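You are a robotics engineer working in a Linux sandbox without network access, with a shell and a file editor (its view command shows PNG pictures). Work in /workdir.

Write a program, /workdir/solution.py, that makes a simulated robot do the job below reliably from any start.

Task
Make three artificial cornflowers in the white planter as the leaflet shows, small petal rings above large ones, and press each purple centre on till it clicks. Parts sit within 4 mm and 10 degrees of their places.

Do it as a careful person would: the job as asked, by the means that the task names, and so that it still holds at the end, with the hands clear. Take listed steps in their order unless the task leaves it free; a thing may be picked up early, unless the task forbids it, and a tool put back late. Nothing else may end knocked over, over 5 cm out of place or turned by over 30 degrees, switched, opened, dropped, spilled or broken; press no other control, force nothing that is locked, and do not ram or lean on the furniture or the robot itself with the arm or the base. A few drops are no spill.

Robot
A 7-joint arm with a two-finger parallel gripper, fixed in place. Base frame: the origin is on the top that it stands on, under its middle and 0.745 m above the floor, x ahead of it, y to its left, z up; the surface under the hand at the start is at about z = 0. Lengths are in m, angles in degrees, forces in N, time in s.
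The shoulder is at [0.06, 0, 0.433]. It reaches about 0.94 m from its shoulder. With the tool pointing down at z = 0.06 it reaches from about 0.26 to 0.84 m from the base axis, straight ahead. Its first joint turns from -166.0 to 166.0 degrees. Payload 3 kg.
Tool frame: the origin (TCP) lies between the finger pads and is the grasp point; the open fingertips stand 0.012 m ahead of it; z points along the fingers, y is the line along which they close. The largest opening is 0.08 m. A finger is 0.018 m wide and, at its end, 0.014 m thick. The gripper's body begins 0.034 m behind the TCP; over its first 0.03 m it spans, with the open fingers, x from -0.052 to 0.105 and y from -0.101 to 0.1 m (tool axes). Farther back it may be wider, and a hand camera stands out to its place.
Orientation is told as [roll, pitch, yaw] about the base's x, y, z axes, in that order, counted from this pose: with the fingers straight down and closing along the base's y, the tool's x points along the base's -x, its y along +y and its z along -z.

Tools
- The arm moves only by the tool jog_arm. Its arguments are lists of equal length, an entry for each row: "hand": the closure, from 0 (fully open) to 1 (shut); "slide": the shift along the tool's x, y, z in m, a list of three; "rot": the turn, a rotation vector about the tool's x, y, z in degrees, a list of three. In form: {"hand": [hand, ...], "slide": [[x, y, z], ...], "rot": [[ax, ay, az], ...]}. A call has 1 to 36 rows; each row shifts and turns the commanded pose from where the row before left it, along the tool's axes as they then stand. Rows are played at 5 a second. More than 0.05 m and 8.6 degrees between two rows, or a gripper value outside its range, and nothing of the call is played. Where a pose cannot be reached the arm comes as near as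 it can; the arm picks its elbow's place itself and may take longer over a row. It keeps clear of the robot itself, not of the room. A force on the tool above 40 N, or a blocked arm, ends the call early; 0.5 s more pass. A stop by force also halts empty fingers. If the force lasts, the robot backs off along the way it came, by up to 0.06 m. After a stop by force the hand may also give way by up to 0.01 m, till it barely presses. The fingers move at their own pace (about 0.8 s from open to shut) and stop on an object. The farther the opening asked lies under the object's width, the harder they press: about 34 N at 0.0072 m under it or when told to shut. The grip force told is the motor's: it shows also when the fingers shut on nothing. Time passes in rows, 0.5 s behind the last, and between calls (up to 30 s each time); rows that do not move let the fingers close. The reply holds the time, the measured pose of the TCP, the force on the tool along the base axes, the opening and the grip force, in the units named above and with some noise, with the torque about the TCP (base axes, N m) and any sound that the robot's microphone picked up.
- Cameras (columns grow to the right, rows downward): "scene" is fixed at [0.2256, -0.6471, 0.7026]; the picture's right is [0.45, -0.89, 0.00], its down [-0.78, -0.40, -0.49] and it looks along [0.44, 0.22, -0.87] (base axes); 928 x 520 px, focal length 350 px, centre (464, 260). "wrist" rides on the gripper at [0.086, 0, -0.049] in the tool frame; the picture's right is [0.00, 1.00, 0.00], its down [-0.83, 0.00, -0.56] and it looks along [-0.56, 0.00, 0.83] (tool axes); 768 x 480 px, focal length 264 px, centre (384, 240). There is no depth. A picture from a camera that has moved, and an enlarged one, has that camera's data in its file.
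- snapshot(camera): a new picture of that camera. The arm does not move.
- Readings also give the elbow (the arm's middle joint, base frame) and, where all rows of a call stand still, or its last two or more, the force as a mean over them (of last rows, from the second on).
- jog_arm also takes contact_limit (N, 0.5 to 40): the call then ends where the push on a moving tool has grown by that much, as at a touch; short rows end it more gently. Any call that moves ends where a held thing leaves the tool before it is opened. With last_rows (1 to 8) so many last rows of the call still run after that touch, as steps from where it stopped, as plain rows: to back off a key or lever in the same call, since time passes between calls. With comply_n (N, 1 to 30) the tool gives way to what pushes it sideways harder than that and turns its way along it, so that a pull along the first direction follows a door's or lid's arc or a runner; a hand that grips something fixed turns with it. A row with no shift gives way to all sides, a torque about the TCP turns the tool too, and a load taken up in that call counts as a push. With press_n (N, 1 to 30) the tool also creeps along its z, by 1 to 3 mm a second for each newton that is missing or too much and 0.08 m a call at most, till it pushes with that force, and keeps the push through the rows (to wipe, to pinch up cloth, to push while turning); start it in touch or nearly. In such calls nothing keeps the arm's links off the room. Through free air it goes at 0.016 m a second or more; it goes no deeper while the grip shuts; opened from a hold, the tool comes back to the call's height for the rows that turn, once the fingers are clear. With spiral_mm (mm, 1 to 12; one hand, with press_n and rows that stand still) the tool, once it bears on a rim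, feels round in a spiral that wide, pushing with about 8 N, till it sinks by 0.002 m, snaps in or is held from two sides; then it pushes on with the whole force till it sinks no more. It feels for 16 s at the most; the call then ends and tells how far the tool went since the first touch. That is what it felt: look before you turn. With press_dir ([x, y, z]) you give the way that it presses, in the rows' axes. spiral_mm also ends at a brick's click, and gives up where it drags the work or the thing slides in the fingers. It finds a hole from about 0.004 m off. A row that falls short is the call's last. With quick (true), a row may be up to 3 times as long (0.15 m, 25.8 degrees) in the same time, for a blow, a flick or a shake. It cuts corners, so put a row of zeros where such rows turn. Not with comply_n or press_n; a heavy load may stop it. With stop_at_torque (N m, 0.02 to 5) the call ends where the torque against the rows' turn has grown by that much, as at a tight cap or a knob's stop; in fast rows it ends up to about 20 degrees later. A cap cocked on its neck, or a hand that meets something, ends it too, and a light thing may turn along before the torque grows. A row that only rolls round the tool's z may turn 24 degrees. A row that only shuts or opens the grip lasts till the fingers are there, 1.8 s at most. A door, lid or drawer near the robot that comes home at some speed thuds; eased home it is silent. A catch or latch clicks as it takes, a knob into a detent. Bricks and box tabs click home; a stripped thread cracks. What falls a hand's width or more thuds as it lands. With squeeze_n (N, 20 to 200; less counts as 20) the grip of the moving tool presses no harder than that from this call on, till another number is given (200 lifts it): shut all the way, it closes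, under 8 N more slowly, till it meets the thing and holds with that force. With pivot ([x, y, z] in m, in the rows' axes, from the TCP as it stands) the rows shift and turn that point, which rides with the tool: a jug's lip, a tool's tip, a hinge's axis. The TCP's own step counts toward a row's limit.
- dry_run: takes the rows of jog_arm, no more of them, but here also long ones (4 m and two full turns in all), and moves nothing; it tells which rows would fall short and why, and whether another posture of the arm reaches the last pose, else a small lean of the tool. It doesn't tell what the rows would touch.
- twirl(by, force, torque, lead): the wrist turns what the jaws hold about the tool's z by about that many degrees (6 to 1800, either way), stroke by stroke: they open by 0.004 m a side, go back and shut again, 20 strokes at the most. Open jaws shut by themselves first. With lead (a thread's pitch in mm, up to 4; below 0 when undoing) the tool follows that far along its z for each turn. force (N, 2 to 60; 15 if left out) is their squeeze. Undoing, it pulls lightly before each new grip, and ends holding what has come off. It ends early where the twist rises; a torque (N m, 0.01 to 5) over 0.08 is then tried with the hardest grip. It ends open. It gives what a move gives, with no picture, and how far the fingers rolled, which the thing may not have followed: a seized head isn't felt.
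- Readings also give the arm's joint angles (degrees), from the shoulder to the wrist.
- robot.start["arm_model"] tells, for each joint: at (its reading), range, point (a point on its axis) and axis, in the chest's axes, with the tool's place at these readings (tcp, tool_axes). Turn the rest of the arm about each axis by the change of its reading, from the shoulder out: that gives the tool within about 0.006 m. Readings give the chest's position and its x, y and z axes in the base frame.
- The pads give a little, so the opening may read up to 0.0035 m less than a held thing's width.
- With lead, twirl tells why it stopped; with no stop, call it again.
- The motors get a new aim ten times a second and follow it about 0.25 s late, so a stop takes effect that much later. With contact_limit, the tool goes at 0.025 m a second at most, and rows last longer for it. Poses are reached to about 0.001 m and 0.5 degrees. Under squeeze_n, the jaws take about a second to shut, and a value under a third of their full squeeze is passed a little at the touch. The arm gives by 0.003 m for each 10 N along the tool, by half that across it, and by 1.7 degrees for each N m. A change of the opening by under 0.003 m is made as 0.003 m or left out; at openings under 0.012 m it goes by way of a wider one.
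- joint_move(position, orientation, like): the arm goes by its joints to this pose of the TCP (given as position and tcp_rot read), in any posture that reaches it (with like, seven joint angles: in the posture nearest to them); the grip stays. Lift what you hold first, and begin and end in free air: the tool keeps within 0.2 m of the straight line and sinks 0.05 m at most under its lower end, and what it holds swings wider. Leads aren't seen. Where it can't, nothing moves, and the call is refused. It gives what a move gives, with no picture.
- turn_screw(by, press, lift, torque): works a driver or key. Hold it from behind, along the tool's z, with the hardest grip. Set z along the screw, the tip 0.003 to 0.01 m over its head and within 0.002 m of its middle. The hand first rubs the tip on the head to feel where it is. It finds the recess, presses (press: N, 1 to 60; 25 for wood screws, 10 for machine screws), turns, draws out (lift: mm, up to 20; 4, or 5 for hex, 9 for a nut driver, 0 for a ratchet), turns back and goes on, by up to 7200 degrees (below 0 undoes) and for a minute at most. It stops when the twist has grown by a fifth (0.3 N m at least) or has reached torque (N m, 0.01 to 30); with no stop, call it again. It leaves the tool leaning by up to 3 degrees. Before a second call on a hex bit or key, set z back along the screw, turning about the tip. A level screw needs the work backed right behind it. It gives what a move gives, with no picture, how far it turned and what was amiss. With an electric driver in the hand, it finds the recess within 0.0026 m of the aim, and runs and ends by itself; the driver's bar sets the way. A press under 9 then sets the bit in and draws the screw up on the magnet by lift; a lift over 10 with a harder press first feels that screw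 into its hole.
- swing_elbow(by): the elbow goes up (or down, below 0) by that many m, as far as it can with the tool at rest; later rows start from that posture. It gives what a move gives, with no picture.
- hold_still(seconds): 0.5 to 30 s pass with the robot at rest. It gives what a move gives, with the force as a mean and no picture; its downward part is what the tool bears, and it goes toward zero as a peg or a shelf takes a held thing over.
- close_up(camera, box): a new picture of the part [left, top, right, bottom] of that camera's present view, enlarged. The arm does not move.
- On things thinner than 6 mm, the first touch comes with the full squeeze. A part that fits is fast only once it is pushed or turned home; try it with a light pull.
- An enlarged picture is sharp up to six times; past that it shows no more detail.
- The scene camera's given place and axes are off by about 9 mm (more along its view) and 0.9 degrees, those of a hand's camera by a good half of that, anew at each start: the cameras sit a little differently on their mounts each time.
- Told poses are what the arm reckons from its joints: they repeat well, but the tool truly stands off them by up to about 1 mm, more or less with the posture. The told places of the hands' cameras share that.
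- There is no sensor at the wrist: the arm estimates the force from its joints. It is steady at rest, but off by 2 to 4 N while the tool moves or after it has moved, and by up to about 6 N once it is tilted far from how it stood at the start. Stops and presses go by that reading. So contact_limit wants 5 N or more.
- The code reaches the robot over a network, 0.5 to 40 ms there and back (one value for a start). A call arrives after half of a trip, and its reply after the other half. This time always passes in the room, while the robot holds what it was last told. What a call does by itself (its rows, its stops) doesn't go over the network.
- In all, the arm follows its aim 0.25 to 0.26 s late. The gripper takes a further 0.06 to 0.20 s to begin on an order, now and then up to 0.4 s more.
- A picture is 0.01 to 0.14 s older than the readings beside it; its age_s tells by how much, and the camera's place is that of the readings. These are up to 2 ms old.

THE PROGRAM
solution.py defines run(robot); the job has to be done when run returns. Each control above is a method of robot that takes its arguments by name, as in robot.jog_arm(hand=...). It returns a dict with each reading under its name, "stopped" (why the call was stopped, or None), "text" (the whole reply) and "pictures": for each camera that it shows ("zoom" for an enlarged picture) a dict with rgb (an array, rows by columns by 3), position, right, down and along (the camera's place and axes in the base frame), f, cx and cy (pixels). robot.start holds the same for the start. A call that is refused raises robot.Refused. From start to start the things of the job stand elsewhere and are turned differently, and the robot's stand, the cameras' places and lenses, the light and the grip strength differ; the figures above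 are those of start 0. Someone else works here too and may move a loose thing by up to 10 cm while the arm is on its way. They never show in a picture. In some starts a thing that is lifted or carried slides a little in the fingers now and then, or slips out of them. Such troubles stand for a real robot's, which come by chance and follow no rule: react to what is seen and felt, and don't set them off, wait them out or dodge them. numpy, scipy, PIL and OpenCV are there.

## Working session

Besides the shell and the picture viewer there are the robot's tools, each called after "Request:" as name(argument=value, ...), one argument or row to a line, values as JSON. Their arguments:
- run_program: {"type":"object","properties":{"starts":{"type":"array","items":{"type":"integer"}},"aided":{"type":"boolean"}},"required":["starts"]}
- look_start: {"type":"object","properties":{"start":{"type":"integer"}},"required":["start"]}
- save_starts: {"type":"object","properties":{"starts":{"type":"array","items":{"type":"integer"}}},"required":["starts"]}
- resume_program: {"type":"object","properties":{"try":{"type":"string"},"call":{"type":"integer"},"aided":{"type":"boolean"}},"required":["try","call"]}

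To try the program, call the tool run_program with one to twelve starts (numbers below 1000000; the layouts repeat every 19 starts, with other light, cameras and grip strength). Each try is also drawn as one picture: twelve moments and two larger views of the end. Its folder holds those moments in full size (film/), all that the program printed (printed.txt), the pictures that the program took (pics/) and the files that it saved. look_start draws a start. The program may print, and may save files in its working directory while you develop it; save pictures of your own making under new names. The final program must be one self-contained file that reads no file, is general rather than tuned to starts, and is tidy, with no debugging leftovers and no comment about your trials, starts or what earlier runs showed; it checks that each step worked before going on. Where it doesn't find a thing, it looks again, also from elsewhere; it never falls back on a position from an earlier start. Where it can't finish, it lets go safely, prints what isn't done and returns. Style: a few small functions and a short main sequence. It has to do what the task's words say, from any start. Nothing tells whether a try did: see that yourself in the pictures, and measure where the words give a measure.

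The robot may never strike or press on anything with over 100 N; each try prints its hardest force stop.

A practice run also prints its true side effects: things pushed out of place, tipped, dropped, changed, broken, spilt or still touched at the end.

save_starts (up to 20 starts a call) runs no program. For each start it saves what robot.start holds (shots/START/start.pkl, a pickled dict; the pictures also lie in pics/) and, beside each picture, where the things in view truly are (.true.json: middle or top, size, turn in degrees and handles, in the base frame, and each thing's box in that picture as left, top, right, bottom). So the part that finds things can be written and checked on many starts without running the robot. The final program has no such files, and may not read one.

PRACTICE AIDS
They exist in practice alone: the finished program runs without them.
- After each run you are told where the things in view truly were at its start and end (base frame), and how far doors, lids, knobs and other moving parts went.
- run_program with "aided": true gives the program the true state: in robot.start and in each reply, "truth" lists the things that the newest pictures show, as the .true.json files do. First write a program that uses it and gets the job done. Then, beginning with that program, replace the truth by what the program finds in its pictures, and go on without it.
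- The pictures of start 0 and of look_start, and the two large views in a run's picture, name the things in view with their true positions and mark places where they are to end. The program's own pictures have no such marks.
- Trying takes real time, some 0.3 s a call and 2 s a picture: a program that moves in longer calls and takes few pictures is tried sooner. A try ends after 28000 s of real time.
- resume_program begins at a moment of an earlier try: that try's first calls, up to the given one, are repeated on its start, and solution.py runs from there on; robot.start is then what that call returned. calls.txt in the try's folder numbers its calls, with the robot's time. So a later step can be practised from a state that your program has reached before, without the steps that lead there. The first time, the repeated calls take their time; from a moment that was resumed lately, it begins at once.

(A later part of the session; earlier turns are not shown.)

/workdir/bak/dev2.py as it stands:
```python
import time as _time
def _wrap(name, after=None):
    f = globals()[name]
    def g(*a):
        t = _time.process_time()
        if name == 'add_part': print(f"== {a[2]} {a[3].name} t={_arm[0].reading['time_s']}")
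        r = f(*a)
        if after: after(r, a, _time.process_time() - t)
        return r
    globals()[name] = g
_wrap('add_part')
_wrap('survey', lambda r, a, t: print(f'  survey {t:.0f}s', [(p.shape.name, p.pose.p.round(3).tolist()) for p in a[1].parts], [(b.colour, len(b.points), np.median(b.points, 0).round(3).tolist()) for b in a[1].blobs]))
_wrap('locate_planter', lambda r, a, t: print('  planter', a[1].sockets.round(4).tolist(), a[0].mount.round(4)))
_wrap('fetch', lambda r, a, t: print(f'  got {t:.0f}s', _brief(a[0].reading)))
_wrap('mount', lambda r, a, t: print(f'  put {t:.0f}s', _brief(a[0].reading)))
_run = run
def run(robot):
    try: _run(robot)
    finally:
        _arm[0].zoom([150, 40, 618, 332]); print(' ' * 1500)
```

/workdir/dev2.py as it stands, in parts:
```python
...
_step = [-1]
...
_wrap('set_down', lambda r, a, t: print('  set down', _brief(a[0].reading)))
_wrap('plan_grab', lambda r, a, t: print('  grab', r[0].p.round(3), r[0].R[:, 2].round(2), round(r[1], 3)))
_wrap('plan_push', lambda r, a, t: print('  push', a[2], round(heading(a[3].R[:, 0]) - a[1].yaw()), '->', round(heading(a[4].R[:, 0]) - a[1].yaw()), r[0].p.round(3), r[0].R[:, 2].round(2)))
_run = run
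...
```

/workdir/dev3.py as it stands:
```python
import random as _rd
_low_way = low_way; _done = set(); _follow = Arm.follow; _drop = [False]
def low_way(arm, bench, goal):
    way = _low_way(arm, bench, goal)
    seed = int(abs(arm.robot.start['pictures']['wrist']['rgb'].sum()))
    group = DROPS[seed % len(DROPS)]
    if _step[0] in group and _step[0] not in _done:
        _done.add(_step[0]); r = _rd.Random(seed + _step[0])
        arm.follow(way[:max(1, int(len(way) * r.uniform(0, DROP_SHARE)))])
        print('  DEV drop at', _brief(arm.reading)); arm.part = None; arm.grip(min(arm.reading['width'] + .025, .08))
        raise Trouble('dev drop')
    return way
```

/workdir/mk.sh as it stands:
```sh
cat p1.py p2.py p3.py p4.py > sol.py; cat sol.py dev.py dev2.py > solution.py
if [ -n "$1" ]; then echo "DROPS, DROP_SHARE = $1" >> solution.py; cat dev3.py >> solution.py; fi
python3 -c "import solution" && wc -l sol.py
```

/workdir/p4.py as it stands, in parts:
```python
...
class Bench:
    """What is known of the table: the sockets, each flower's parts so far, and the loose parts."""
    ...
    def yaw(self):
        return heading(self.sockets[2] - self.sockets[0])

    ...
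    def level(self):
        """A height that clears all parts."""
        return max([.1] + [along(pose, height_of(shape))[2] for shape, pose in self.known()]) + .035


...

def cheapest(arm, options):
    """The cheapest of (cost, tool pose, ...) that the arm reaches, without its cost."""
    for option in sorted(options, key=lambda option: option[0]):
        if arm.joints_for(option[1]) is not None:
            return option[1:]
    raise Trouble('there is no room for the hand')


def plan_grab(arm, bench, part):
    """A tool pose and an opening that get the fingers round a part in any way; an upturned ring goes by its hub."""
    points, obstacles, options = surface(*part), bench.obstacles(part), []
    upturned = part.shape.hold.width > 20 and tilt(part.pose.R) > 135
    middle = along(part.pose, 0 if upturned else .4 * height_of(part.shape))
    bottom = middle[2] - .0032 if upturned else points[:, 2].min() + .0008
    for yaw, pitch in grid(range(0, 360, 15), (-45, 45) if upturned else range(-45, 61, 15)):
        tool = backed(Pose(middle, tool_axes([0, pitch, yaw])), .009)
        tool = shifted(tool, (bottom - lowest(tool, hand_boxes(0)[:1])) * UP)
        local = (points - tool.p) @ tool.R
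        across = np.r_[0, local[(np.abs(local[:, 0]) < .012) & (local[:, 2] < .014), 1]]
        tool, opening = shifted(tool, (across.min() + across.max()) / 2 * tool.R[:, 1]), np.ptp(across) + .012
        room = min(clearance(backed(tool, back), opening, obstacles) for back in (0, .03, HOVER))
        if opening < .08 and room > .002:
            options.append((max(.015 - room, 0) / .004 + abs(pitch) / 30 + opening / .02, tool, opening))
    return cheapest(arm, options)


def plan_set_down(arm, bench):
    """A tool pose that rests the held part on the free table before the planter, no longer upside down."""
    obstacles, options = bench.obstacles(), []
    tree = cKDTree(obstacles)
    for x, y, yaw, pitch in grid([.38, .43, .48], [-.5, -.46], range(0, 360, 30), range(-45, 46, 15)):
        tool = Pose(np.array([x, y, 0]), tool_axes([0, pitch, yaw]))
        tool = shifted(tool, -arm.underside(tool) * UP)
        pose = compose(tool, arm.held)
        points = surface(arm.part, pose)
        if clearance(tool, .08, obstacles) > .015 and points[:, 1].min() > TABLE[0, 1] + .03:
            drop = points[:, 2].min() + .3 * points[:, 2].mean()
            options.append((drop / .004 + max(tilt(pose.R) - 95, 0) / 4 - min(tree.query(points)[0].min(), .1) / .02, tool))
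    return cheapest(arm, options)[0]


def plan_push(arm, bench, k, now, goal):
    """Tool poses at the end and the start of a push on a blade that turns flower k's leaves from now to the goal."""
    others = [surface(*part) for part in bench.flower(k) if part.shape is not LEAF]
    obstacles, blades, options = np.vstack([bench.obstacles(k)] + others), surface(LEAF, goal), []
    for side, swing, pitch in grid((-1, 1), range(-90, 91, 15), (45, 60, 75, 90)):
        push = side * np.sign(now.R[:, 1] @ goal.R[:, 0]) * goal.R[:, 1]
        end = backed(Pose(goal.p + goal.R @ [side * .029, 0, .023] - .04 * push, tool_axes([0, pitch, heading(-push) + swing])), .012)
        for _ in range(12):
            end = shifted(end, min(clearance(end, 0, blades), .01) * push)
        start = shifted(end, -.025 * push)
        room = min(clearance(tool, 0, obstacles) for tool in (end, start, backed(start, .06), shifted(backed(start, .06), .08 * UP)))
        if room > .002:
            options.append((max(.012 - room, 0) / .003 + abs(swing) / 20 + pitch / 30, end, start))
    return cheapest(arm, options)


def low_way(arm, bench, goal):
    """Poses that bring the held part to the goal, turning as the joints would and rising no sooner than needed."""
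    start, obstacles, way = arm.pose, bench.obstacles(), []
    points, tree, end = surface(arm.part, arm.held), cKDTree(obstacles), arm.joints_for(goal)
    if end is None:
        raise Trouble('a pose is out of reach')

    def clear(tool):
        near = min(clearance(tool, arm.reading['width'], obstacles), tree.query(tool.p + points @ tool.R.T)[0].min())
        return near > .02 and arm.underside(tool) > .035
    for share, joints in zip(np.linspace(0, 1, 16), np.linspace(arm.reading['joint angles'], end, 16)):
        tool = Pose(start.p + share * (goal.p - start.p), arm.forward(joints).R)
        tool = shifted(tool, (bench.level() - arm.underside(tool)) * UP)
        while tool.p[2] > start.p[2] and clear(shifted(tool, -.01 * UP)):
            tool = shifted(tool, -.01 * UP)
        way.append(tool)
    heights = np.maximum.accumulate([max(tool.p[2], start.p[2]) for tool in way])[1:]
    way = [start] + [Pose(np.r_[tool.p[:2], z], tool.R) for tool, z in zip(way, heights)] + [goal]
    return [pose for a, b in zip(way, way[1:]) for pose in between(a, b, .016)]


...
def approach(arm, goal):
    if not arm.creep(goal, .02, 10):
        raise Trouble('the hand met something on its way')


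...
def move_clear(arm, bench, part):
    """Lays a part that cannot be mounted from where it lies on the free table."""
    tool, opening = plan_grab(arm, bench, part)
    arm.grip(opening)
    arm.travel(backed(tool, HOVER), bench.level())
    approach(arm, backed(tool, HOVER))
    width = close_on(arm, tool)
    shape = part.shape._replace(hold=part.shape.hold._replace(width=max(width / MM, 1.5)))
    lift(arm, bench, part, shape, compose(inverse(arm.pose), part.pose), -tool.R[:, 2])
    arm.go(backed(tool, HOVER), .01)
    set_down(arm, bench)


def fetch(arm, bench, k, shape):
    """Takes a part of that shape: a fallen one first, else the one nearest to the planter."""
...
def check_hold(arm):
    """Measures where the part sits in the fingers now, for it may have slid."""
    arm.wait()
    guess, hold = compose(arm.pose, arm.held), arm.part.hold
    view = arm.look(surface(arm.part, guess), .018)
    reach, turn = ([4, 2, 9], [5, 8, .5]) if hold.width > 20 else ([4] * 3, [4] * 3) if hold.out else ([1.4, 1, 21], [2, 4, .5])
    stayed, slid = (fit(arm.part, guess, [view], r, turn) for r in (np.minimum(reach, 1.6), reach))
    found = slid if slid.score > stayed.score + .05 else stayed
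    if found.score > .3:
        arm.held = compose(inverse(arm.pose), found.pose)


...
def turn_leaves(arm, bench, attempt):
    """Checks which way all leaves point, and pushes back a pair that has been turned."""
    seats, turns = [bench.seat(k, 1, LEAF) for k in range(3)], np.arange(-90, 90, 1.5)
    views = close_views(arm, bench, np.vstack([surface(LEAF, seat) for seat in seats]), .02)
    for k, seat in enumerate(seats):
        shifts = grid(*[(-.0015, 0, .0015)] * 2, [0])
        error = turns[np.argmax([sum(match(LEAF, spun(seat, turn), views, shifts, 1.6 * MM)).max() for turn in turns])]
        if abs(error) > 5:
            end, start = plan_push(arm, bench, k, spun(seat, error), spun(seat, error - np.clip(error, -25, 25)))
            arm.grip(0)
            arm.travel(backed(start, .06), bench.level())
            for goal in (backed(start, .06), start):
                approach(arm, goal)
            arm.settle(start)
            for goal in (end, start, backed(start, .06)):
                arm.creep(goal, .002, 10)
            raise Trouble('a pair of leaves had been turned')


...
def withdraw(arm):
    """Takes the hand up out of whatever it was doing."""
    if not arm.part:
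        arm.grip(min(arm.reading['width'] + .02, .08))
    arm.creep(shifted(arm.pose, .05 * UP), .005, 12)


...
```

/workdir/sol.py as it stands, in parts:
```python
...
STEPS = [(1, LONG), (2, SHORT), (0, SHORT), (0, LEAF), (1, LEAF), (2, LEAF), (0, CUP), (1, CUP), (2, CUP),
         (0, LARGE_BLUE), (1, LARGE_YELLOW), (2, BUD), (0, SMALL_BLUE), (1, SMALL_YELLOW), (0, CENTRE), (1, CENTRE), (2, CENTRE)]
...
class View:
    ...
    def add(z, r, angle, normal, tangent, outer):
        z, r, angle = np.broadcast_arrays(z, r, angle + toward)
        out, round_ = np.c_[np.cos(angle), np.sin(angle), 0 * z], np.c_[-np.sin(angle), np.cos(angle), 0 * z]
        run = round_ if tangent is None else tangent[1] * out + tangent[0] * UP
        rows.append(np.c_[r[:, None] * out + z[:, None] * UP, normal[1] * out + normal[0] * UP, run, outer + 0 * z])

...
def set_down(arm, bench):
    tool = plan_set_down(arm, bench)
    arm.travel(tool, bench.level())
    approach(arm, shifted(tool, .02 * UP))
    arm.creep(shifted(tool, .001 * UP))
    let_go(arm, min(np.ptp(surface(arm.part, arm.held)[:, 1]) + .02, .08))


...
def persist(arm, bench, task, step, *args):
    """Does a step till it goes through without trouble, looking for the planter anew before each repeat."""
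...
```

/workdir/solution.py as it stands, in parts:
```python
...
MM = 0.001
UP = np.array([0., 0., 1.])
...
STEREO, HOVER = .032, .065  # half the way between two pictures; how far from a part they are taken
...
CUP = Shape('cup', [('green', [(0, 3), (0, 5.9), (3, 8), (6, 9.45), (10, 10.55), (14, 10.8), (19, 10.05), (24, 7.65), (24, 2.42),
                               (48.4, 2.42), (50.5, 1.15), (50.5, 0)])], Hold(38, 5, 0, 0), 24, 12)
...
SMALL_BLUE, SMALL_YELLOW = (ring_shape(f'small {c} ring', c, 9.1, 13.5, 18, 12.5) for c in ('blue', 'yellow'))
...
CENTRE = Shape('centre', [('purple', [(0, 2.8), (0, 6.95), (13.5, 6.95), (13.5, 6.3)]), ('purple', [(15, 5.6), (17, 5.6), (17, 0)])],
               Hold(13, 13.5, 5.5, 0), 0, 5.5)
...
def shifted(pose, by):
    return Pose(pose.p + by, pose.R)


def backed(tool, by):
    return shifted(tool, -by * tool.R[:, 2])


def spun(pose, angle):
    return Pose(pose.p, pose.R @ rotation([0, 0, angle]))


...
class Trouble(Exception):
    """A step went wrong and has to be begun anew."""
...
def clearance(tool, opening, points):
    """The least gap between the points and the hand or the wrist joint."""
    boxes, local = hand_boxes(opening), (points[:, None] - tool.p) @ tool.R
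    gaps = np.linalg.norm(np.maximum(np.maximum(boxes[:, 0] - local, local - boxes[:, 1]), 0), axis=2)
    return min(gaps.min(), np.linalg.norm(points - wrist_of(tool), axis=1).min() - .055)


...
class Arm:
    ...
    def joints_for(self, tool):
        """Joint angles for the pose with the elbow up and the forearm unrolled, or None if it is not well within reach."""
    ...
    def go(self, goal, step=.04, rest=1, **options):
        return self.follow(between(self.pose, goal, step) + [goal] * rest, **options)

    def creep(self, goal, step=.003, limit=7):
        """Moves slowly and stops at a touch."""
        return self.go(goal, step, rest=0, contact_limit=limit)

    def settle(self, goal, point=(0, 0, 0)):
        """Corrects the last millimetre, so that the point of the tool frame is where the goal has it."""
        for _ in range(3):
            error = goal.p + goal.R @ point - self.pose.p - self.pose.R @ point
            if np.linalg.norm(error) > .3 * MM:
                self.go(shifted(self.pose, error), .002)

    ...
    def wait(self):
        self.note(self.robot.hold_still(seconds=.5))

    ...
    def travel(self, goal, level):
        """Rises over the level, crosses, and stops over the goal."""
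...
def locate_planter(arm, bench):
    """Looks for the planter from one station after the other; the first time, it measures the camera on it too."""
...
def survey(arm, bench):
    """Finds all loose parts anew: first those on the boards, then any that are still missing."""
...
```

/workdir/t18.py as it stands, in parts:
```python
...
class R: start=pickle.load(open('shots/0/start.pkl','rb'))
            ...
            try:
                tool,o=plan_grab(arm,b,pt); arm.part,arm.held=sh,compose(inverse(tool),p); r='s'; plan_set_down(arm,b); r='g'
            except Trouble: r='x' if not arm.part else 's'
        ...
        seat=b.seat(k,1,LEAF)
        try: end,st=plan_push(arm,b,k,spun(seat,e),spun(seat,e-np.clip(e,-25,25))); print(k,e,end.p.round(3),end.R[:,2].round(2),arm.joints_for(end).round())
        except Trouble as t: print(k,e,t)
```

View /workdir/v/a.png

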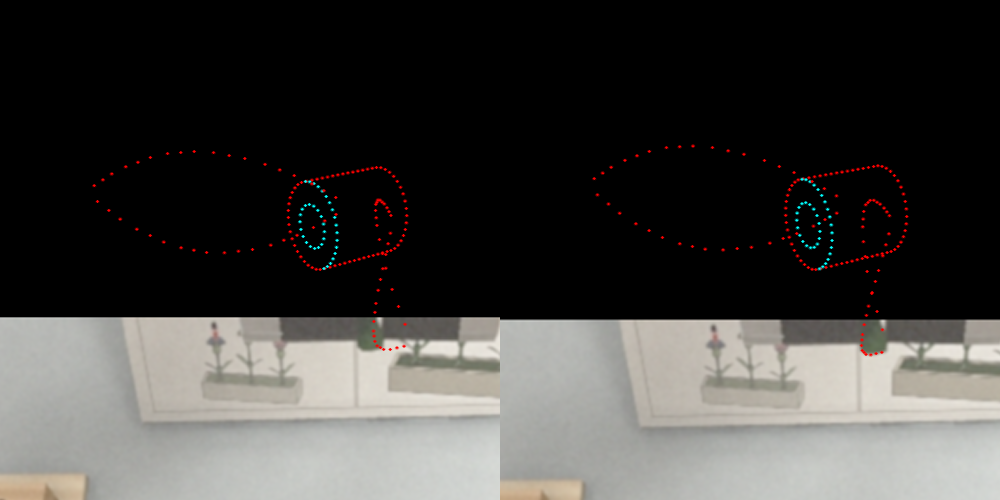

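```bash
cd /workdir; python3 - <<'E'
s=open('p4.py').read()
old=s[s.index("def cheapest(arm, options):"):s.index("def plan_grab(")]
new='''def cheapest(arm, options):
    """Of options (cost, tool poses, ...), the cheapest whose poses the arm reaches, without its cost."""
    for option in sorted(options, key=lambda option: option[0]):
        if all(arm.joints_for(tool) is not None for tool in option[1]):
            return option[1:]
    raise Trouble('there is no room for the hand')


'''
s=s.replace(old,new)
s=s.replace("opening / .02, tool, opening))","opening / .02, [backed(tool, HOVER), tool], opening))")
s=s.replace('''"""A tool pose and an opening that get''','''"""Tool poses, before and at the grip, and an opening that get''').replace("round a part in any way; an upturned ring goes by its hub.","round a part; an upturned ring goes by its hub.")
s=s.replace(".1) / .02, tool))\n    return cheapest(arm, options)[0]",".1) / .02, [tool]))\n    return cheapest(arm, options)[0][0]")
old=s[s.index("        start = shifted(end, -.025 * push)"):s.index("def low_way(")]
new='''        start = shifted(end, -.025 * push)
        way = [shifted(backed(start, .05), rise * UP) for rise in (.2, .13, .06, 0)] + [start, end]
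        room = min(clearance(tool, 0, obstacles) for tool in way)
        if room > .002:
            options.append((max(.012 - room, 0) / .003 + abs(swing) / 20 + pitch / 30, way))
    return cheapest(arm, options)[0]


'''
s=s.replace(old,new).replace('''"""Tool poses at the end and the start of a push on a blade that turns''','''"""Tool poses from above to the end of a push on a blade that turns''')
s=s.replace('''    tool, opening = plan_grab(arm, bench, part)
    arm.grip(opening)
    arm.travel(backed(tool, HOVER), bench.level())
    approach(arm, backed(tool, HOVER))
''','''    (hover, tool), opening = plan_grab(arm, bench, part)
    arm.grip(opening)
    arm.travel(hover, bench.level())
    approach(arm, hover)
''').replace("    arm.go(backed(tool, HOVER), .01)\n","    arm.go(hover, .01)\n")
old=s[s.index("            end, start = plan_push("):s.index("            raise Trouble('a pair of leaves")]
new='''            *way, end = plan_push(arm, bench, k, spun(seat, error), spun(seat, error - np.clip(error, -25, 25)))
            arm.grip(0)
            arm.travel(way[0], bench.level())
            for goal in way:
                approach(arm, goal)
            arm.settle(way[-1])
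            arm.creep(end, .002, 10)
            for goal in way[::-1]:
                arm.creep(goal, .01, 10)
'''
s=s.replace(old,new)
s=s.replace("([4] * 3, [4] * 3) if hold.out","([5] * 3, [8] * 3) if hold.out")
open('p4.py','w').write(s)
s=open('dev2.py').read()
s=s.replace("print('  grab', r[0].p.round(3), r[0].R[:, 2].round(2)","print('  grab', r[0][1].p.round(3), r[0][1].R[:, 2].round(2)").replace("- a[1].yaw()), r[0].p.round(3), r[0].R[:, 2].round(2)))","- a[1].yaw()), r[-1].p.round(3), r[-1].R[:, 2].round(2)))")
open('dev2.py','w').write(s)
s=open('t18.py').read()
s=s.replace("tool,o=plan_grab","(_,tool),o=plan_grab").replace("end,st=plan_push(arm,b,k,spun(seat,e),spun(seat,e-np.clip(e,-25,25)))","end=plan_push(arm,b,k,spun(seat,e),spun(seat,e-np.clip(e,-25,25)))[-1]")
open('t18.py','w').write(s)
E
bash mk.sh; python3 t18.py x; cat >> solution.py <<'E'
def run(robot):
    arm, bench = Arm(robot), Bench()
    locate_planter(arm, bench); survey(arm, bench)
    grip = Arm.grip
    def test(s, opening):
        if opening: return grip(s, opening)
        wide = s.reading['width']; grip(s, 0); w = s.reading['width']; print('shut', w, s.reading['grip_force'])
        for d in (.5, .2, 0, -.2, -.4, -.6, -.8, -1.1, -1.5):
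            grip(s, wide); grip(s, w + d * MM); a = (s.reading['width'], s.reading['grip_force']); s.wait(); print('  ask', round(w / MM + d, 2), a, s.reading['width'], s.reading['grip_force'])
        grip(s, wide); raise Trouble('x')
    Arm.grip = test
    for shape in (CENTRE, CUP, SMALL_BLUE):
        try: fetch(arm, bench, 0, shape)
        except Trouble: withdraw(arm)
    print(' ' * 1500)
E
```

```text
1171 sol.py
0 -40 [ 0.372 -0.338  0.105] [-0.15  0.95 -0.26] [-60.  62.   2.  82.  22. 107.  14.]
0 -12 [ 0.373 -0.331  0.105] [-0.15  0.95 -0.26] [-59.  61.   2.  84.  22. 106.  14.]
0 12 [ 0.319 -0.353  0.105] [-0.15  0.95 -0.26] [-64.  60.   1.  86.  18. 107.  11.]
0 40 [ 0.327 -0.358  0.105] [-0.39  0.88 -0.26] [-58.  64.   1.  79.   8. 112.   6.]
1 -40 [ 0.451 -0.357  0.128] [ 0.27  0.93 -0.26] [-62.  59.   3.  86.  43.  99.  26.]
1 -12 [ 0.455 -0.352  0.125] [ 0.28  0.96 -0.  ] [-64.  70.   4.  75.  48. 113.  29.]
1 12 [ 0.4   -0.335  0.128] [ 0.27  0.93 -0.26] [-65.  53.   3.  97.  41.  96.  21.]
1 40 [ 0.404 -0.344  0.128] [ 0.02  0.97 -0.26] [-61.  59.   2.  84.  31. 105.  20.]
2 -40 there is no room for the hand
2 -12 [ 0.568 -0.32   0.109] [-0.72 -0.48 -0.5 ] [-16.  62.  -4.  77. -41.  87. -33.]
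2 12 [ 0.507 -0.365  0.109] [ 0.17  0.85 -0.5 ] [-55.  60.   3.  81.  38.  88.  30.]
2 40 [ 0.517 -0.37   0.109] [ 0.17  0.85 -0.5 ] [-55.  61.   3.  77.  38.  89.  31.]
```

Request:
run_program(
  starts=[30],
  aided=true,
)

```text
start 30: the program ran to its end; ended at 304 s after 203 calls; force stops 0; side effects: none; picture: runs/020_start30/film.png
truly, at the start (base frame, m): flower planter middle [0.425, -0.323, 0.029], turned 2.0 degrees; short flower stem middle [0.146, -0.26, 0.073], turned 0.0 degrees; leaf pair middle [0.09, -0.33, 0.024], turned 8.0 degrees; flower cup middle [0.071, -0.45, 0.033], turned 0.0 degrees; large blue petal ring middle [0.766, -0.252, 0.015], turned 0.0 degrees; small blue petal ring middle [0.629, -0.34, 0.016], turned 0.0 degrees; long flower stem middle [0.218, -0.262, 0.091], turned 0.0 degrees; leaf pair middle [0.202, -0.33, 0.024], turned -6.0 degrees; flower cup middle [0.146, -0.45, 0.033], turned 0.0 degrees; large yellow petal ring middle [0.656, -0.252, 0.015], turned 0.0 degrees; small yellow petal ring middle [0.781, -0.34, 0.016], turned 0.0 degrees; short flower stem middle [0.071, -0.26, 0.073], turned 0.0 degrees; leaf pair middle [0.146, -0.385, 0.024], turned 3.0 degrees; flower cup middle [0.221, -0.45, 0.033], turned 0.0 degrees; pink bud ring middle [0.705, -0.36, 0.02], turned 0.0 degrees; flower centre middle [0.63, -0.435, 0.017], turned 0.0 degrees
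truly, at the end (base frame, m): flower planter middle [0.425, -0.323, 0.029], turned 2.0 degrees; short flower stem middle [0.146, -0.26, 0.073], turned 0.0 degrees; leaf pair middle [0.09, -0.33, 0.024], turned 8.0 degrees; flower cup middle [0.071, -0.45, 0.033], turned 0.0 degrees; large blue petal ring middle [0.766, -0.253, 0.015], turned 0.0 degrees; small blue petal ring middle [0.629, -0.341, 0.016], turned 0.0 degrees; long flower stem middle [0.218, -0.262, 0.091], turned 0.0 degrees; leaf pair middle [0.202, -0.33, 0.024], turned -6.0 degrees; flower cup middle [0.146, -0.45, 0.033], turned 0.0 degrees; large yellow petal ring middle [0.656, -0.253, 0.015], turned 0.0 degrees; small yellow petal ring middle [0.781, -0.341, 0.016], turned 0.0 degrees; short flower stem middle [0.071, -0.26, 0.073], turned 0.0 degrees; leaf pair middle [0.146, -0.385, 0.024], turned 3.0 degrees; flower cup middle [0.221, -0.45, 0.033], turned 0.0 degrees; pink bud ring middle [0.706, -0.361, 0.02], turned 0.0 degrees; flower centre middle [0.63, -0.435, 0.017], turned 0.0 degrees
[ 0.2194 -0.4493  0.0088] d=[-1.5  0.6  1.4] tilt=0.3 s=0.86 c=0.82
shut 0.005 21.3
  ask 5.5 (0.0061, 0.1) 0.0061 0.1
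  ask 5.2 (0.0059, 0.1) 0.0059 0.0
  ask 5.0 (0.0074, 0.1) 0.005 1.8
  ask 4.8 (0.0061, 0.0) 0.0061 0.0
  ask 4.6 (0.005, 2.2) 0.005 2.3
  ask 4.4 (0.0061, 0.1) 0.0061 0.0
  ask 4.2 (0.005, 41.7) 0.005 21.5
  ask 3.9 (0.009, 0.1) 0.011 0.2
  ask 3.5 (0.005, 20.0) 0.005 21.3
  fit small blue ring [31, 32] at [ 0.6284 -0.3407  0.008 ] d=[ 0.2 -0.2 -0.1] tilt=0.1 s=0.74 c=0.50
shut 0.0381 20.2
  ask 38.6 (0.0402, 0.0) 0.0402 0.2
  ask 38.3 (0.0387, 4.9) 0.0387 4.9
   ! t=269.2 p=[0.6282, -0.3412, 0.0247] r=[0.0, -0.4, 172.5] j=[-40, 60, 10, 91, -16, 31, -194] w=0.0378 ['stopped in row 2: the held thing left the tool']
  ask 38.1 (0.0378, 39.2) 0.0378 39.1
  ask 37.9 (0.0386, 7.4) 0.0386 7.4
  ask 37.7 (0.0386, 8.2) 0.0386 8.1
  ask 37.5 (0.0382, 16.1) 0.0387 5.1
  ask 37.3 (0.0386, 6.6) 0.0386 6.3
  ask 37.0 (0.0386, 8.1) 0.0386 7.8
  ask 36.6 (0.0382, 11.9) 0.0382 11.9
```

```bash
cd /workdir; grep -E 'shut|ask|Error' runs/020_start30/printed.txt
```

```text
shut 0.0131 17.9
  ask 13.6 (0.0141, 1.7) 0.0141 2.5
  ask 13.3 (0.013, 41.5) 0.0128 41.2
  ask 13.1 (0.013, 42.0) 0.013 42.0
  ask 12.9 (0.013, 42.1) 0.0128 42.2
  ask 12.7 (0.0131, 41.0) 0.0128 41.7
  ask 12.5 (0.0131, 18.4) 0.0131 18.2
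  ask 12.3 (0.0133, 18.2) 0.0133 18.3
  ask 12.0 (0.0131, 18.4) 0.0131 18.4
  ask 11.6 (0.0133, 17.0) 0.0133 16.8
shut 0.005 21.3
  ask 5.5 (0.0061, 0.1) 0.0061 0.1
  ask 5.2 (0.0059, 0.1) 0.0059 0.0
  ask 5.0 (0.0074, 0.1) 0.005 1.8
  ask 4.8 (0.0061, 0.0) 0.0061 0.0
  ask 4.6 (0.005, 2.2) 0.005 2.3
  ask 4.4 (0.0061, 0.1) 0.0061 0.0
  ask 4.2 (0.005, 41.7) 0.005 21.5
  ask 3.9 (0.009, 0.1) 0.011 0.2
  ask 3.5 (0.005, 20.0) 0.005 21.3
shut 0.0381 20.2
  ask 38.6 (0.0402, 0.0) 0.0402 0.2
  ask 38.3 (0.0387, 4.9) 0.0387 4.9
  ask 38.1 (0.0378, 39.2) 0.0378 39.1
  ask 37.9 (0.0386, 7.4) 0.0386 7.4
  ask 37.7 (0.0386, 8.2) 0.0386 8.1
  ask 37.5 (0.0382, 16.1) 0.0387 5.1
  ask 37.3 (0.0386, 6.6) 0.0386 6.3
  ask 37.0 (0.0386, 8.1) 0.0386 7.8
  ask 36.6 (0.0382, 11.9) 0.0382 11.9
```

```bash
cd /workdir; cat >> dev3.py <<'E'
NUDGES = NUDGES[:5]
def _run(robot):
    arm, bench = Arm(robot), Bench()
    persist(arm, bench, 'Finding the parts', look_round); dead = set()
    for k, shape in STEPS:
        if k in dead: _step[0] += 1; continue
        if not persist(arm, bench, f'Adding the {shape.name} to flower {k + 1}', add_part, k, shape):
            dead.add(k); withdraw(arm) if not arm.part else set_down(arm, bench)
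    if not dead:
        persist(arm, bench, 'Checking the leaves', turn_leaves)
        for k in range(3): persist(arm, bench, f'Checking flower {k + 1}', straighten, k)
    persist(arm, bench, 'Clearing the hand', leave)
E
bash mk.sh '[[1,5,6,9,14],[0,4,8,12,15],[2,3,7,10,16],[6,11,13,14,15]], .45'
```

```text
1171 sol.py
```

Request:
run_program(
  starts=[44,45,46,47,48,49],
  aided=true,
)

```text
start 44: the program ran to its end; ended at 1898 s after 1232 calls; force stops 0; side effects: none; picture: runs/021_start44/film.png
truly, at the start (base frame, m): flower planter middle [0.417, -0.308, 0.029], turned 19.0 degrees; short flower stem middle [0.135, -0.23, 0.073], turned 0.0 degrees; leaf pair middle [0.079, -0.299, 0.024], turned 8.0 degrees; flower cup middle [0.059, -0.419, 0.033], turned 0.0 degrees; large blue petal ring middle [0.763, -0.249, 0.015], turned -1.0 degrees; small blue petal ring middle [0.625, -0.336, 0.016], turned -1.0 degrees; long flower stem middle [0.208, -0.233, 0.091], turned 0.0 degrees; leaf pair middle [0.191, -0.3, 0.024], turned -6.0 degrees; flower cup middle [0.134, -0.42, 0.033], turned 0.0 degrees; large yellow petal ring middle [0.653, -0.248, 0.015], turned -1.0 degrees; small yellow petal ring middle [0.777, -0.337, 0.016], turned -1.0 degrees; short flower stem middle [0.06, -0.229, 0.073], turned 0.0 degrees; leaf pair middle [0.134, -0.355, 0.024], turned 3.0 degrees; flower cup middle [0.209, -0.42, 0.033], turned 0.0 degrees; pink bud ring middle [0.701, -0.357, 0.02], turned -1.0 degrees; flower centre middle [0.625, -0.431, 0.017], turned -1.0 degrees
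truly, at the end (base frame, m): flower planter middle [0.417, -0.308, 0.029], turned 19.0 degrees; short flower stem middle [0.504, -0.278, 0.085], turned 34.0 degrees; leaf pair middle [0.079, -0.3, 0.024], turned 8.0 degrees; flower cup middle [0.059, -0.419, 0.033], turned 0.0 degrees; large blue petal ring middle [0.763, -0.249, 0.015], turned -1.0 degrees; small blue petal ring middle [0.625, -0.336, 0.016], turned -1.0 degrees; long flower stem middle [0.417, -0.307, 0.103], turned 21.0 degrees; leaf pair middle [0.416, -0.307, 0.118], turned 4.0 degrees; flower cup middle [0.506, -0.281, 0.162], turned 19.0 degrees; large yellow petal ring middle [0.417, -0.306, 0.203], turned -61.0 degrees; small yellow petal ring middle [0.416, -0.305, 0.212], turned -18.0 degrees; short flower stem middle [0.251, -0.288, 0.013], turned -36.0 degrees; leaf pair middle [0.505, -0.279, 0.096], turned 53.0 degrees; flower cup middle [0.416, -0.306, 0.197], turned -6.0 degrees; pink bud ring middle [0.507, -0.283, 0.173], turned -47.0 degrees; flower centre middle [0.415, -0.304, 0.223], turned -3.0 degrees
48, 349] at [ 0.5032 -0.2774  0.1873] d=[-0.3  0.1 -0.2] tilt=0.6 s=0.67 c=0.50
  fit centre [350] at [ 0.5031 -0.2773  0.1986] d=[-0.  -0.2 -0.7] tilt=0.1 s=0.41 c=0.24
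  fit centre [351] at [ 0.5039 -0.2778  0.1815] d=[-0.1 -0.2 -0.4] tilt=0.1 s=0.39 c=0.19
  put 2s t=1854.4 p=[0.5048, -0.2774, 0.2253] r=[0.1, 0.6, -25.8] j=[-8, 17, -24, 132, 12, 33, -15] w=0.0251 
  fit centre [352, 353] at [ 0.5036 -0.2777  0.1805] d=[ 0.  -0.3  1.2] tilt=0.5 s=0.62 c=0.70
   ! t=1871.0 p=[0.5051, -0.2784, 0.2095] r=[0.0, 0.0, -15.0] j=[-8, 19, -23, 132, 15, 31, -27] w=0.0 ['stopped in row 8: F']
   ! t=1877.5 p=[0.5047, -0.2785, 0.2096] r=[0.0, -0.5, -15.0] j=[-8, 19, -23, 132, 15, 30, -28] w=0.0 ['stopped in row 12: F']
   ! t=1884.2 p=[0.5053, -0.2785, 0.2094] r=[0.0, -0.6, -15.1] j=[-8, 19, -23, 132, 15, 30, -28] w=0.0 ['stopped in row 13: F']
   ! t=1892.1 p=[0.5078, -0.2795, 0.2082] r=[-0.1, -0.7, -15.1] j=[-8, 20, -22, 132, 15, 30, -28] w=0.0 ['heard: snap', 'stopped in row 17: F']
mem 376

start 45: the program ran to its end; ended at 2246 s after 1505 calls; force stops 0; side effects: none; picture: runs/021_start45/film.png
truly, at the start (base frame, m): flower planter middle [0.432, -0.325, 0.029], turned -1.0 degrees; short flower stem middle [0.149, -0.218, 0.073], turned 1.0 degrees; leaf pair middle [0.094, -0.289, 0.024], turned 9.0 degrees; flower cup middle [0.076, -0.409, 0.033], turned 1.0 degrees; large blue petal ring middle [0.766, -0.252, 0.015], turned 0.0 degrees; small blue petal ring middle [0.629, -0.34, 0.016], turned 0.0 degrees; long flower stem middle [0.222, -0.22, 0.091], turned 1.0 degrees; leaf pair middle [0.206, -0.288, 0.024], turned -5.0 degrees; flower cup middle [0.151, -0.408, 0.033], turned 1.0 degrees; large yellow petal ring middle [0.656, -0.252, 0.015], turned 0.0 degrees; small yellow petal ring middle [0.781, -0.34, 0.016], turned 0.0 degrees; short flower stem middle [0.074, -0.219, 0.073],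 turned 1.0 degrees; leaf pair middle [0.151, -0.343, 0.024], turned 4.0 degrees; flower cup middle [0.226, -0.407, 0.033], turned 1.0 degrees; pink bud ring middle [0.705, -0.36, 0.02], turned 0.0 degrees; flower centre middle [0.63, -0.435, 0.017], turned 0.0 degrees
truly, at the end (base frame, m): flower planter middle [0.432, -0.325, 0.029], turned -1.0 degrees; short flower stem middle [0.524, -0.326, 0.085], turned 45.0 degrees; leaf pair middle [0.524, -0.326, 0.096], turned 34.0 degrees; flower cup middle [0.524, -0.327, 0.162], turned 74.0 degrees; large blue petal ring middle [0.34, -0.324, 0.168], turned -80.0 degrees; small blue petal ring middle [0.394, -0.331, 0.061], turned -88.0 degrees; long flower stem middle [0.433, -0.324, 0.103], turned 14.0 degrees; leaf pair middle [0.34, -0.323, 0.096], turned 24.0 degrees; flower cup middle [0.436, -0.324, 0.197], turned 36.0 degrees; large yellow petal ring middle [0.437, -0.325, 0.203], turned -73.0 degrees; small yellow petal ring middle [0.438, -0.324, 0.213], turned -98.0 degrees; short flower stem middle [0.34, -0.323, 0.085], turned -8.0 degrees; leaf pair middle [0.434, -0.324, 0.118], turned -15.0 degrees; flower cup middle [0.34, -0.323, 0.162], turned 19.0 degrees; pink bud ring middle [0.523, -0.327, 0.173], turned -145.0 degrees; flower centre middle [0.448, -0.325, 0.22], turned 7.0 degrees
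3, 83, 3, 50, -4, 19, -180] w=0.0133 
  fit centre [391] at [ 0.5376 -0.3334  0.2608] d=[0.4 0.2 3.8] tilt=1.1 s=0.49 c=0.49
  fit pin [392, 393] at [ 0.5254 -0.3264  0.1872] d=[-0.3  0.2 -0.2] tilt=0.3 s=0.68 c=0.43
  fit centre [394] at [ 0.5265 -0.3263  0.1995] d=[ 0.8  0.  -0.1] tilt=2.1 s=0.57 c=0.59
  fit centre [395] at [ 0.5257 -0.3269  0.1825] d=[ 0.1 -0.1 -0.1] tilt=0.4 s=0.58 c=0.62
  put 2s t=2209.5 p=[0.5365, -0.3337, 0.221] r=[0.3, 29.1, -30.9] j=[-3, 46, -39, 92, 23, 82, -18] w=0.0252 
  fit centre [396, 397] at [ 0.5279 -0.3289  0.1806] d=[ 2.2 -2.3  1.4] tilt=2.7 s=0.65 c=0.89
   ! t=2226.9 p=[0.5284, -0.33, 0.2099] r=[0.1, -0.3, 14.9] j=[-35, 24, 0, 122, 1, 34, -51] w=0.0 ['stopped in row 8: F']
   ! t=2233.6 p=[0.5294, -0.3304, 0.2096] r=[0.0, -0.1, 14.9] j=[-34, 24, -1, 122, 1, 34, -50] w=0.0 ['stopped in row 12: F']
   ! t=2241.1 p=[0.5307, -0.3317, 0.2085] r=[-0.6, -0.2, 15.5] j=[-34, 24, -1, 122, 0, 33, -51] w=0.0 ['heard: snap', 'stopped in row 16: F']
mem 384

start 46: the program crashed; ended at 921 s after 556 calls; force stops 0; side effects: fl leaves1 is still touched; picture: runs/021_start46/film.png
truly, at the start (base frame, m): flower planter middle [0.408, -0.329, 0.029], turned 3.0 degrees; short flower stem middle [0.135, -0.245, 0.073], turned 0.0 degrees; leaf pair middle [0.079, -0.315, 0.024], turned 8.0 degrees; flower cup middle [0.06, -0.435, 0.033], turned 0.0 degrees; large blue petal ring middle [0.75, -0.233, 0.015], turned -1.0 degrees; small blue petal ring middle [0.612, -0.32, 0.016], turned -1.0 degrees; long flower stem middle [0.208, -0.248, 0.091], turned 0.0 degrees; leaf pair middle [0.191, -0.315, 0.024], turned -6.0 degrees; flower cup middle [0.135, -0.435, 0.033], turned 0.0 degrees; large yellow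 petal ring middle [0.64, -0.232, 0.015], turned -1.0 degrees; small yellow petal ring middle [0.764, -0.322, 0.016], turned -1.0 degrees; short flower stem middle [0.06, -0.245, 0.073], turned 0.0 degrees; leaf pair middle [0.135, -0.37, 0.024], turned 3.0 degrees; flower cup middle [0.21, -0.435, 0.033], turned 0.0 degrees; pink bud ring middle [0.689, -0.341, 0.02], turned -1.0 degrees; flower centre middle [0.612, -0.415, 0.017], turned -1.0 degrees
truly, at the end (base frame, m): flower planter middle [0.408, -0.329, 0.029], turned 3.0 degrees; short flower stem middle [0.416, -0.374, 0.355], turned -133.0 degrees; leaf pair middle [0.079, -0.315, 0.024], turned 8.0 degrees; flower cup middle [0.06, -0.435, 0.033], turned 0.0 degrees; large blue petal ring middle [0.75, -0.233, 0.015], turned -1.0 degrees; small blue petal ring middle [0.612, -0.32, 0.016], turned -1.0 degrees; long flower stem middle [0.408, -0.329, 0.103], turned 6.0 degrees; leaf pair middle [0.416, -0.394, 0.36], turned -96.0 degrees; flower cup middle [0.135, -0.435, 0.033], turned 0.0 degrees; large yellow petal ring middle [0.64, -0.232, 0.015], turned -1.0 degrees; small yellow petal ring middle [0.764, -0.322, 0.016], turned -1.0 degrees; short flower stem middle [0.06, -0.245, 0.073], turned 0.0 degrees; leaf pair middle [0.135, -0.37, 0.024], turned -10.0 degrees; flower cup middle [0.21, -0.435, 0.033], turned 0.0 degrees; pink bud ring middle [0.689, -0.341, 0.02], turned -1.0 degrees; flower centre middle [0.612, -0.415, 0.017], turned -1.0 degrees
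ose is out of reach.
Not done: Adding the short stem to flower 1, and what depends on it.
mem 382
                                                                                                                                                                                                                                                                                                                                                                                                                                                                                                                                                                                                                                                                                                                                                                                                                                                                                                                                                                                                                                                                                                                                                                                                                                                                                                                                                                                                                                                                                                                                                            
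Traceback (most recent call last):
  File "solution.py", line 1244, in run
    try: _run(robot)
         ~~~~^^^^^^^
  File "solution.py", line 1268, in _run
    dead.add(k); withdraw(arm) if not arm.part else set_down(arm, bench)
                                                    ~~~~~~~~^^^^^^^^^^^^
  File "solution.py", line 1215, in g
    r = f(*a)
  File "solution.py", line 959, in set_down
    arm.travel(tool, bench.level())
    ~~~~~~~~~~^^^^^^^^^^^^^^^^^^^^^
  File "solution.py", line 456, in travel
    self.swing(goal)
    ~~~~~~~~~~^^^^^^
  File "solution.py", line 420, in swing
    raise Trouble('a pose is out of reach')
<run_path>.Trouble: a pose is out of reach

start 47: the program ran to its end; ended at 1300 s after 887 calls; force stops 0; side effects: none; picture: runs/021_start47/film.png
truly, at the start (base frame, m): flower planter middle [0.42, -0.309, 0.029], turned 1.0 degrees; short flower stem middle [0.135, -0.245, 0.073], turned 0.0 degrees; leaf pair middle [0.079, -0.315, 0.024], turned 8.0 degrees; flower cup middle [0.06, -0.435, 0.033], turned 0.0 degrees; large blue petal ring middle [0.766, -0.252, 0.015], turned 0.0 degrees; small blue petal ring middle [0.629, -0.34, 0.016], turned 0.0 degrees; long flower stem middle [0.208, -0.248, 0.091], turned 0.0 degrees; leaf pair middle [0.191, -0.315, 0.024], turned -6.0 degrees; flower cup middle [0.135, -0.435, 0.033], turned 0.0 degrees; large yellow petal ring middle [0.656, -0.252, 0.015], turned 0.0 degrees; small yellow petal ring middle [0.781, -0.34, 0.016], turned 0.0 degrees; short flower stem middle [0.06, -0.245, 0.073], turned 0.0 degrees; leaf pair middle [0.135, -0.37, 0.024], turned 3.0 degrees; flower cup middle [0.21, -0.435, 0.033], turned 0.0 degrees; pink bud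 ring middle [0.705, -0.36, 0.02], turned 0.0 degrees; flower centre middle [0.63, -0.435, 0.017], turned 0.0 degrees
truly, at the end (base frame, m): flower planter middle [0.42, -0.309, 0.029], turned 1.0 degrees; short flower stem middle [0.353, -0.227, 0.005], turned 89.0 degrees; leaf pair middle [0.079, -0.315, 0.024], turned 8.0 degrees; flower cup middle [0.059, -0.435, 0.033], turned 0.0 degrees; large blue petal ring middle [0.766, -0.253, 0.015], turned 0.0 degrees; small blue petal ring middle [0.629, -0.341, 0.016], turned 0.0 degrees; long flower stem middle [0.42, -0.309, 0.103], turned 13.0 degrees; leaf pair middle [0.42, -0.31, 0.118], turned -14.0 degrees; flower cup middle [0.134, -0.435, 0.033], turned 0.0 degrees; large yellow petal ring middle [0.42, -0.31, 0.203], turned -59.0 degrees; small yellow petal ring middle [0.42, -0.31, 0.213], turned 1.0 degrees; short flower stem middle [0.06, -0.245, 0.073], turned 0.0 degrees; leaf pair middle [0.135, -0.37, 0.024], turned 3.0 degrees; flower cup middle [0.42, -0.309, 0.197], turned 16.0 degrees; pink bud ring middle [0.705, -0.361, 0.02], turned 0.0 degrees; flower centre middle [0.42, -0.309, 0.223], turned 2.0 degrees
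 -0.4358  0.0084] d=[-0.6 -0.3  0.2] tilt=0.5 s=0.54 c=0.43
  got 1s t=1243.7 p=[0.6284, -0.4355, 0.0565] r=[0.3, -0.7, 0.6] j=[-38, 62, 0, 78, 1, 39, -39] w=0.0132 
  fit centre [292] at [ 0.4198 -0.3098  0.2592] d=[-0.  -0.1 -0.1] tilt=0.1 s=0.34 c=0.10
  fit pin [293, 294] at [ 0.4201 -0.3091  0.2216] d=[ 0.3  0.3 -1.4] tilt=1.0 s=0.63 c=0.41
  fit centre [295] at [ 0.4204 -0.3089  0.2336] d=[-0.   0.1 -0.2] tilt=0.3 s=0.36 c=0.20
  fit centre [296] at [ 0.42   -0.3091  0.2161] d=[-0.1  0.1 -0.1] tilt=0.4 s=0.33 c=0.10
  put 2s t=1273.9 p=[0.4199, -0.3087, 0.2602] r=[0.1, 0.5, 1.6] j=[-38, 4, -2, 142, 0, 34, -42] w=0.0252 
  fit centre [297, 298] at [ 0.4201 -0.3091  0.2155] d=[0.3 0.3 0.8] tilt=0.8 s=0.53 c=0.37
   ! t=1289.1 p=[0.4205, -0.3093, 0.2448] r=[-0.1, -0.2, -0.4] j=[-37, 6, -3, 142, 1, 31, -41] w=0.0 ['stopped in row 8: F']
   ! t=1294.7 p=[0.4205, -0.3097, 0.2437] r=[-0.5, -0.1, 0.1] j=[-37, 7, -4, 143, 0, 30, -41] w=0.0 ['heard: snap', 'stopped in row 11: F']
mem 368

start 48: the program ran to its end; ended at 6084 s after 2877 calls; force stops 0; side effects: none; picture: runs/021_start48/film.png
truly, at the start (base frame, m): flower planter middle [0.419, -0.324, 0.029], turned -29.0 degrees; short flower stem middle [0.141, -0.223, 0.073], turned -1.0 degrees; leaf pair middle [0.083, -0.292, 0.024], turned 7.0 degrees; flower cup middle [0.061, -0.411, 0.033], turned -1.0 degrees; large blue petal ring middle [0.766, -0.252, 0.015], turned 0.0 degrees; small blue petal ring middle [0.629, -0.34, 0.016], turned 0.0 degrees; long flower stem middle [0.213, -0.227, 0.091], turned -1.0 degrees; leaf pair middle [0.195, -0.295, 0.024], turned -7.0 degrees; flower cup middle [0.136, -0.413, 0.033], turned -1.0 degrees; large yellow petal ring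 middle [0.656, -0.252, 0.015], turned 0.0 degrees; small yellow petal ring middle [0.781, -0.34, 0.016], turned 0.0 degrees; short flower stem middle [0.066, -0.222, 0.073], turned -1.0 degrees; leaf pair middle [0.138, -0.348, 0.024], turned 2.0 degrees; flower cup middle [0.211, -0.415, 0.033], turned -1.0 degrees; pink bud ring middle [0.705, -0.36, 0.02], turned 0.0 degrees; flower centre middle [0.63, -0.435, 0.017], turned 0.0 degrees
truly, at the end (base frame, m): flower planter middle [0.419, -0.324, 0.029], turned -29.0 degrees; short flower stem middle [0.338, -0.279, 0.085], turned 35.0 degrees; leaf pair middle [0.08, -0.296, 0.024], turned 5.0 degrees; flower cup middle [0.055, -0.415, 0.033], turned -3.0 degrees; large blue petal ring middle [0.771, -0.252, 0.015], turned -1.0 degrees; small blue petal ring middle [0.633, -0.338, 0.016], turned -1.0 degrees; long flower stem middle [0.368, -0.497, 0.006], turned -86.0 degrees; leaf pair middle [0.339, -0.279, 0.096], turned -131.0 degrees; flower cup middle [0.13, -0.419, 0.033], turned -3.0 degrees; large yellow petal ring middle [0.661, -0.25, 0.015], turned -1.0 degrees; small yellow petal ring middle [0.785, -0.34, 0.016], turned -1.0 degrees; short flower stem middle [0.499, -0.369, 0.085], turned -119.0 degrees; leaf pair middle [0.339, -0.28, 0.11], turned -7.0 degrees; flower cup middle [0.205, -0.423, 0.033], turned -3.0 degrees; pink bud ring middle [0.378, -0.458, 0.012], turned -142.0 degrees; flower centre middle [0.632, -0.433, 0.017], turned -1.0 degrees
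2 [958, 959, 960, 961, 962] mid=[ 0.7706 -0.2505  0.0123] tilt=2 s=0.62 true [([0.77, -0.252, 0.015], 0)]
  lying 10s large yellow ring 1580 [963, 964, 965, 966, 967] mid=[ 0.6604 -0.2495  0.0122] tilt=3 s=0.60 true [([0.66, -0.251, 0.015], 0)]
  lying 14s pink bud ring 320 [968, 969, 970, 971, 972, 973] mid=[ 0.3798 -0.4582  0.0228] tilt=177 s=0.39 true [([0.378, -0.458, 0.012], 0)]
  lying 7s small yellow ring 432 [974, 975, 976] mid=[ 0.7851 -0.3393  0.0129] tilt=3 s=0.68 true [([0.784, -0.34, 0.016], 0)]
  survey 163s 13 missing ['leaf pair', 'centre'] [('long stem', [0.287, -0.503, 0.001]), ('leaf pair', [0.771, -0.252, 0.002]), ('pink bud ring', [0.379, -0.458, 0.034])]
  grab [ 0.77  -0.251  0.014] [ 0.  0. -1.] 0.066
   ! t=6075.3 p=[0.7704, -0.2515, 0.021] r=[-0.1, 0.2, 120.1] j=[-21, 76, 2, 56, -3, 47, -138] w=0.066 ['stopped in row 6: F']
Adding the leaf pair to flower 3: the fingers met something.
Not done: Adding the leaf pair to flower 3, and what depends on it.
mem 407

start 49: the program ran to its end; ended at 1902 s after 1228 calls; force stops 1, the hardest at 51 N; side effects: fl heart0 on the floor; picture: runs/021_start49/film.png
truly, at the start (base frame, m): flower planter middle [0.425, -0.323, 0.029], turned 2.0 degrees; short flower stem middle [0.146, -0.26, 0.073], turned 0.0 degrees; leaf pair middle [0.09, -0.33, 0.024], turned 8.0 degrees; flower cup middle [0.071, -0.45, 0.033], turned 0.0 degrees; large blue petal ring middle [0.766, -0.252, 0.015], turned 0.0 degrees; small blue petal ring middle [0.629, -0.34, 0.016], turned 0.0 degrees; long flower stem middle [0.218, -0.262, 0.091], turned 0.0 degrees; leaf pair middle [0.202, -0.33, 0.024], turned -6.0 degrees; flower cup middle [0.146, -0.45, 0.033], turned 0.0 degrees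; large yellow petal ring middle [0.656, -0.252, 0.015], turned 0.0 degrees; small yellow petal ring middle [0.781, -0.34, 0.016], turned 0.0 degrees; short flower stem middle [0.071, -0.26, 0.073], turned 0.0 degrees; leaf pair middle [0.146, -0.385, 0.024], turned 3.0 degrees; flower cup middle [0.221, -0.45, 0.033], turned 0.0 degrees; pink bud ring middle [0.705, -0.36, 0.02], turned 0.0 degrees; flower centre middle [0.63, -0.435, 0.017], turned 0.0 degrees
truly, at the end (base frame, m): flower planter middle [0.425, -0.323, 0.029], turned 2.0 degrees; short flower stem middle [0.515, -0.319, 0.085], turned 33.0 degrees; leaf pair middle [0.09, -0.33, 0.024], turned 8.0 degrees; flower cup middle [0.071, -0.45, 0.033], turned 0.0 degrees; large blue petal ring middle [0.765, -0.253, 0.015], turned 0.0 degrees; small blue petal ring middle [0.629, -0.341, 0.016], turned 0.0 degrees; long flower stem middle [0.424, -0.323, 0.103], turned 19.0 degrees; leaf pair middle [0.424, -0.323, 0.118], turned -12.0 degrees; flower cup middle [0.514, -0.319, 0.162], turned 57.0 degrees; large yellow petal ring middle [0.424, -0.325, 0.203], turned -69.0 degrees; small yellow petal ring middle [0.424, -0.323, 0.213], turned -5.0 degrees; short flower stem middle [0.4, -0.487, 0.005], turned -98.0 degrees; leaf pair middle [0.515, -0.319, 0.096], turned 37.0 degrees; flower cup middle [0.424, -0.323, 0.197], turned 17.0 degrees; pink bud ring middle [0.513, -0.32, 0.173], turned -140.0 degrees; flower centre middle [0.424, -0.323, 0.223], turned -46.0 degrees
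091] d=[-0.1  0.9  0.6] tilt=0.8 s=0.69 c=0.70
  got 2s t=1839.4 p=[0.7761, -0.4353, 0.0568] r=[-0.8, 28.5, 154.1] j=[-35, 82, 6, 51, -1, 19, -188] w=0.0134 
  fit centre [328] at [ 0.5252 -0.3258  0.2689] d=[-0.2 -0.6  0.9] tilt=1.2 s=0.58 c=0.66
  fit pin [329, 330] at [ 0.5163 -0.3197  0.1879] d=[ 0.9  0.1 -1.5] tilt=0.1 s=0.64 c=0.43
  fit centre [331] at [ 0.5161 -0.3199  0.1994] d=[ 0.1 -0.2 -0.6] tilt=0.7 s=0.63 c=0.68
  fit centre [332] at [ 0.5164 -0.32    0.1817] d=[ 0.1  0.5 -1. ] tilt=0.5 s=0.63 c=0.66
  put 2s t=1872.4 p=[0.5295, -0.3263, 0.2229] r=[0.2, 28.7, -27.5] j=[-1, 44, -40, 95, 21, 80, -21] w=0.0253 
  fit centre [333, 334] at [ 0.5138 -0.3191  0.1817] d=[-1.5  0.8  0.5] tilt=0.2 s=0.67 c=0.89
   ! t=1891.0 p=[0.5149, -0.3193, 0.2099] r=[-0.4, 0.0, 44.9] j=[-35, 21, 0, 126, 0, 32, -80] w=0.0 ['stopped in row 10: F']
   ! t=1898.2 p=[0.5146, -0.3189, 0.2088] r=[-0.5, -0.6, 44.8] j=[-35, 21, 0, 127, 1, 31, -81] w=0.0 ['heard: snap', 'stopped in row 14: F']
mem 384
```

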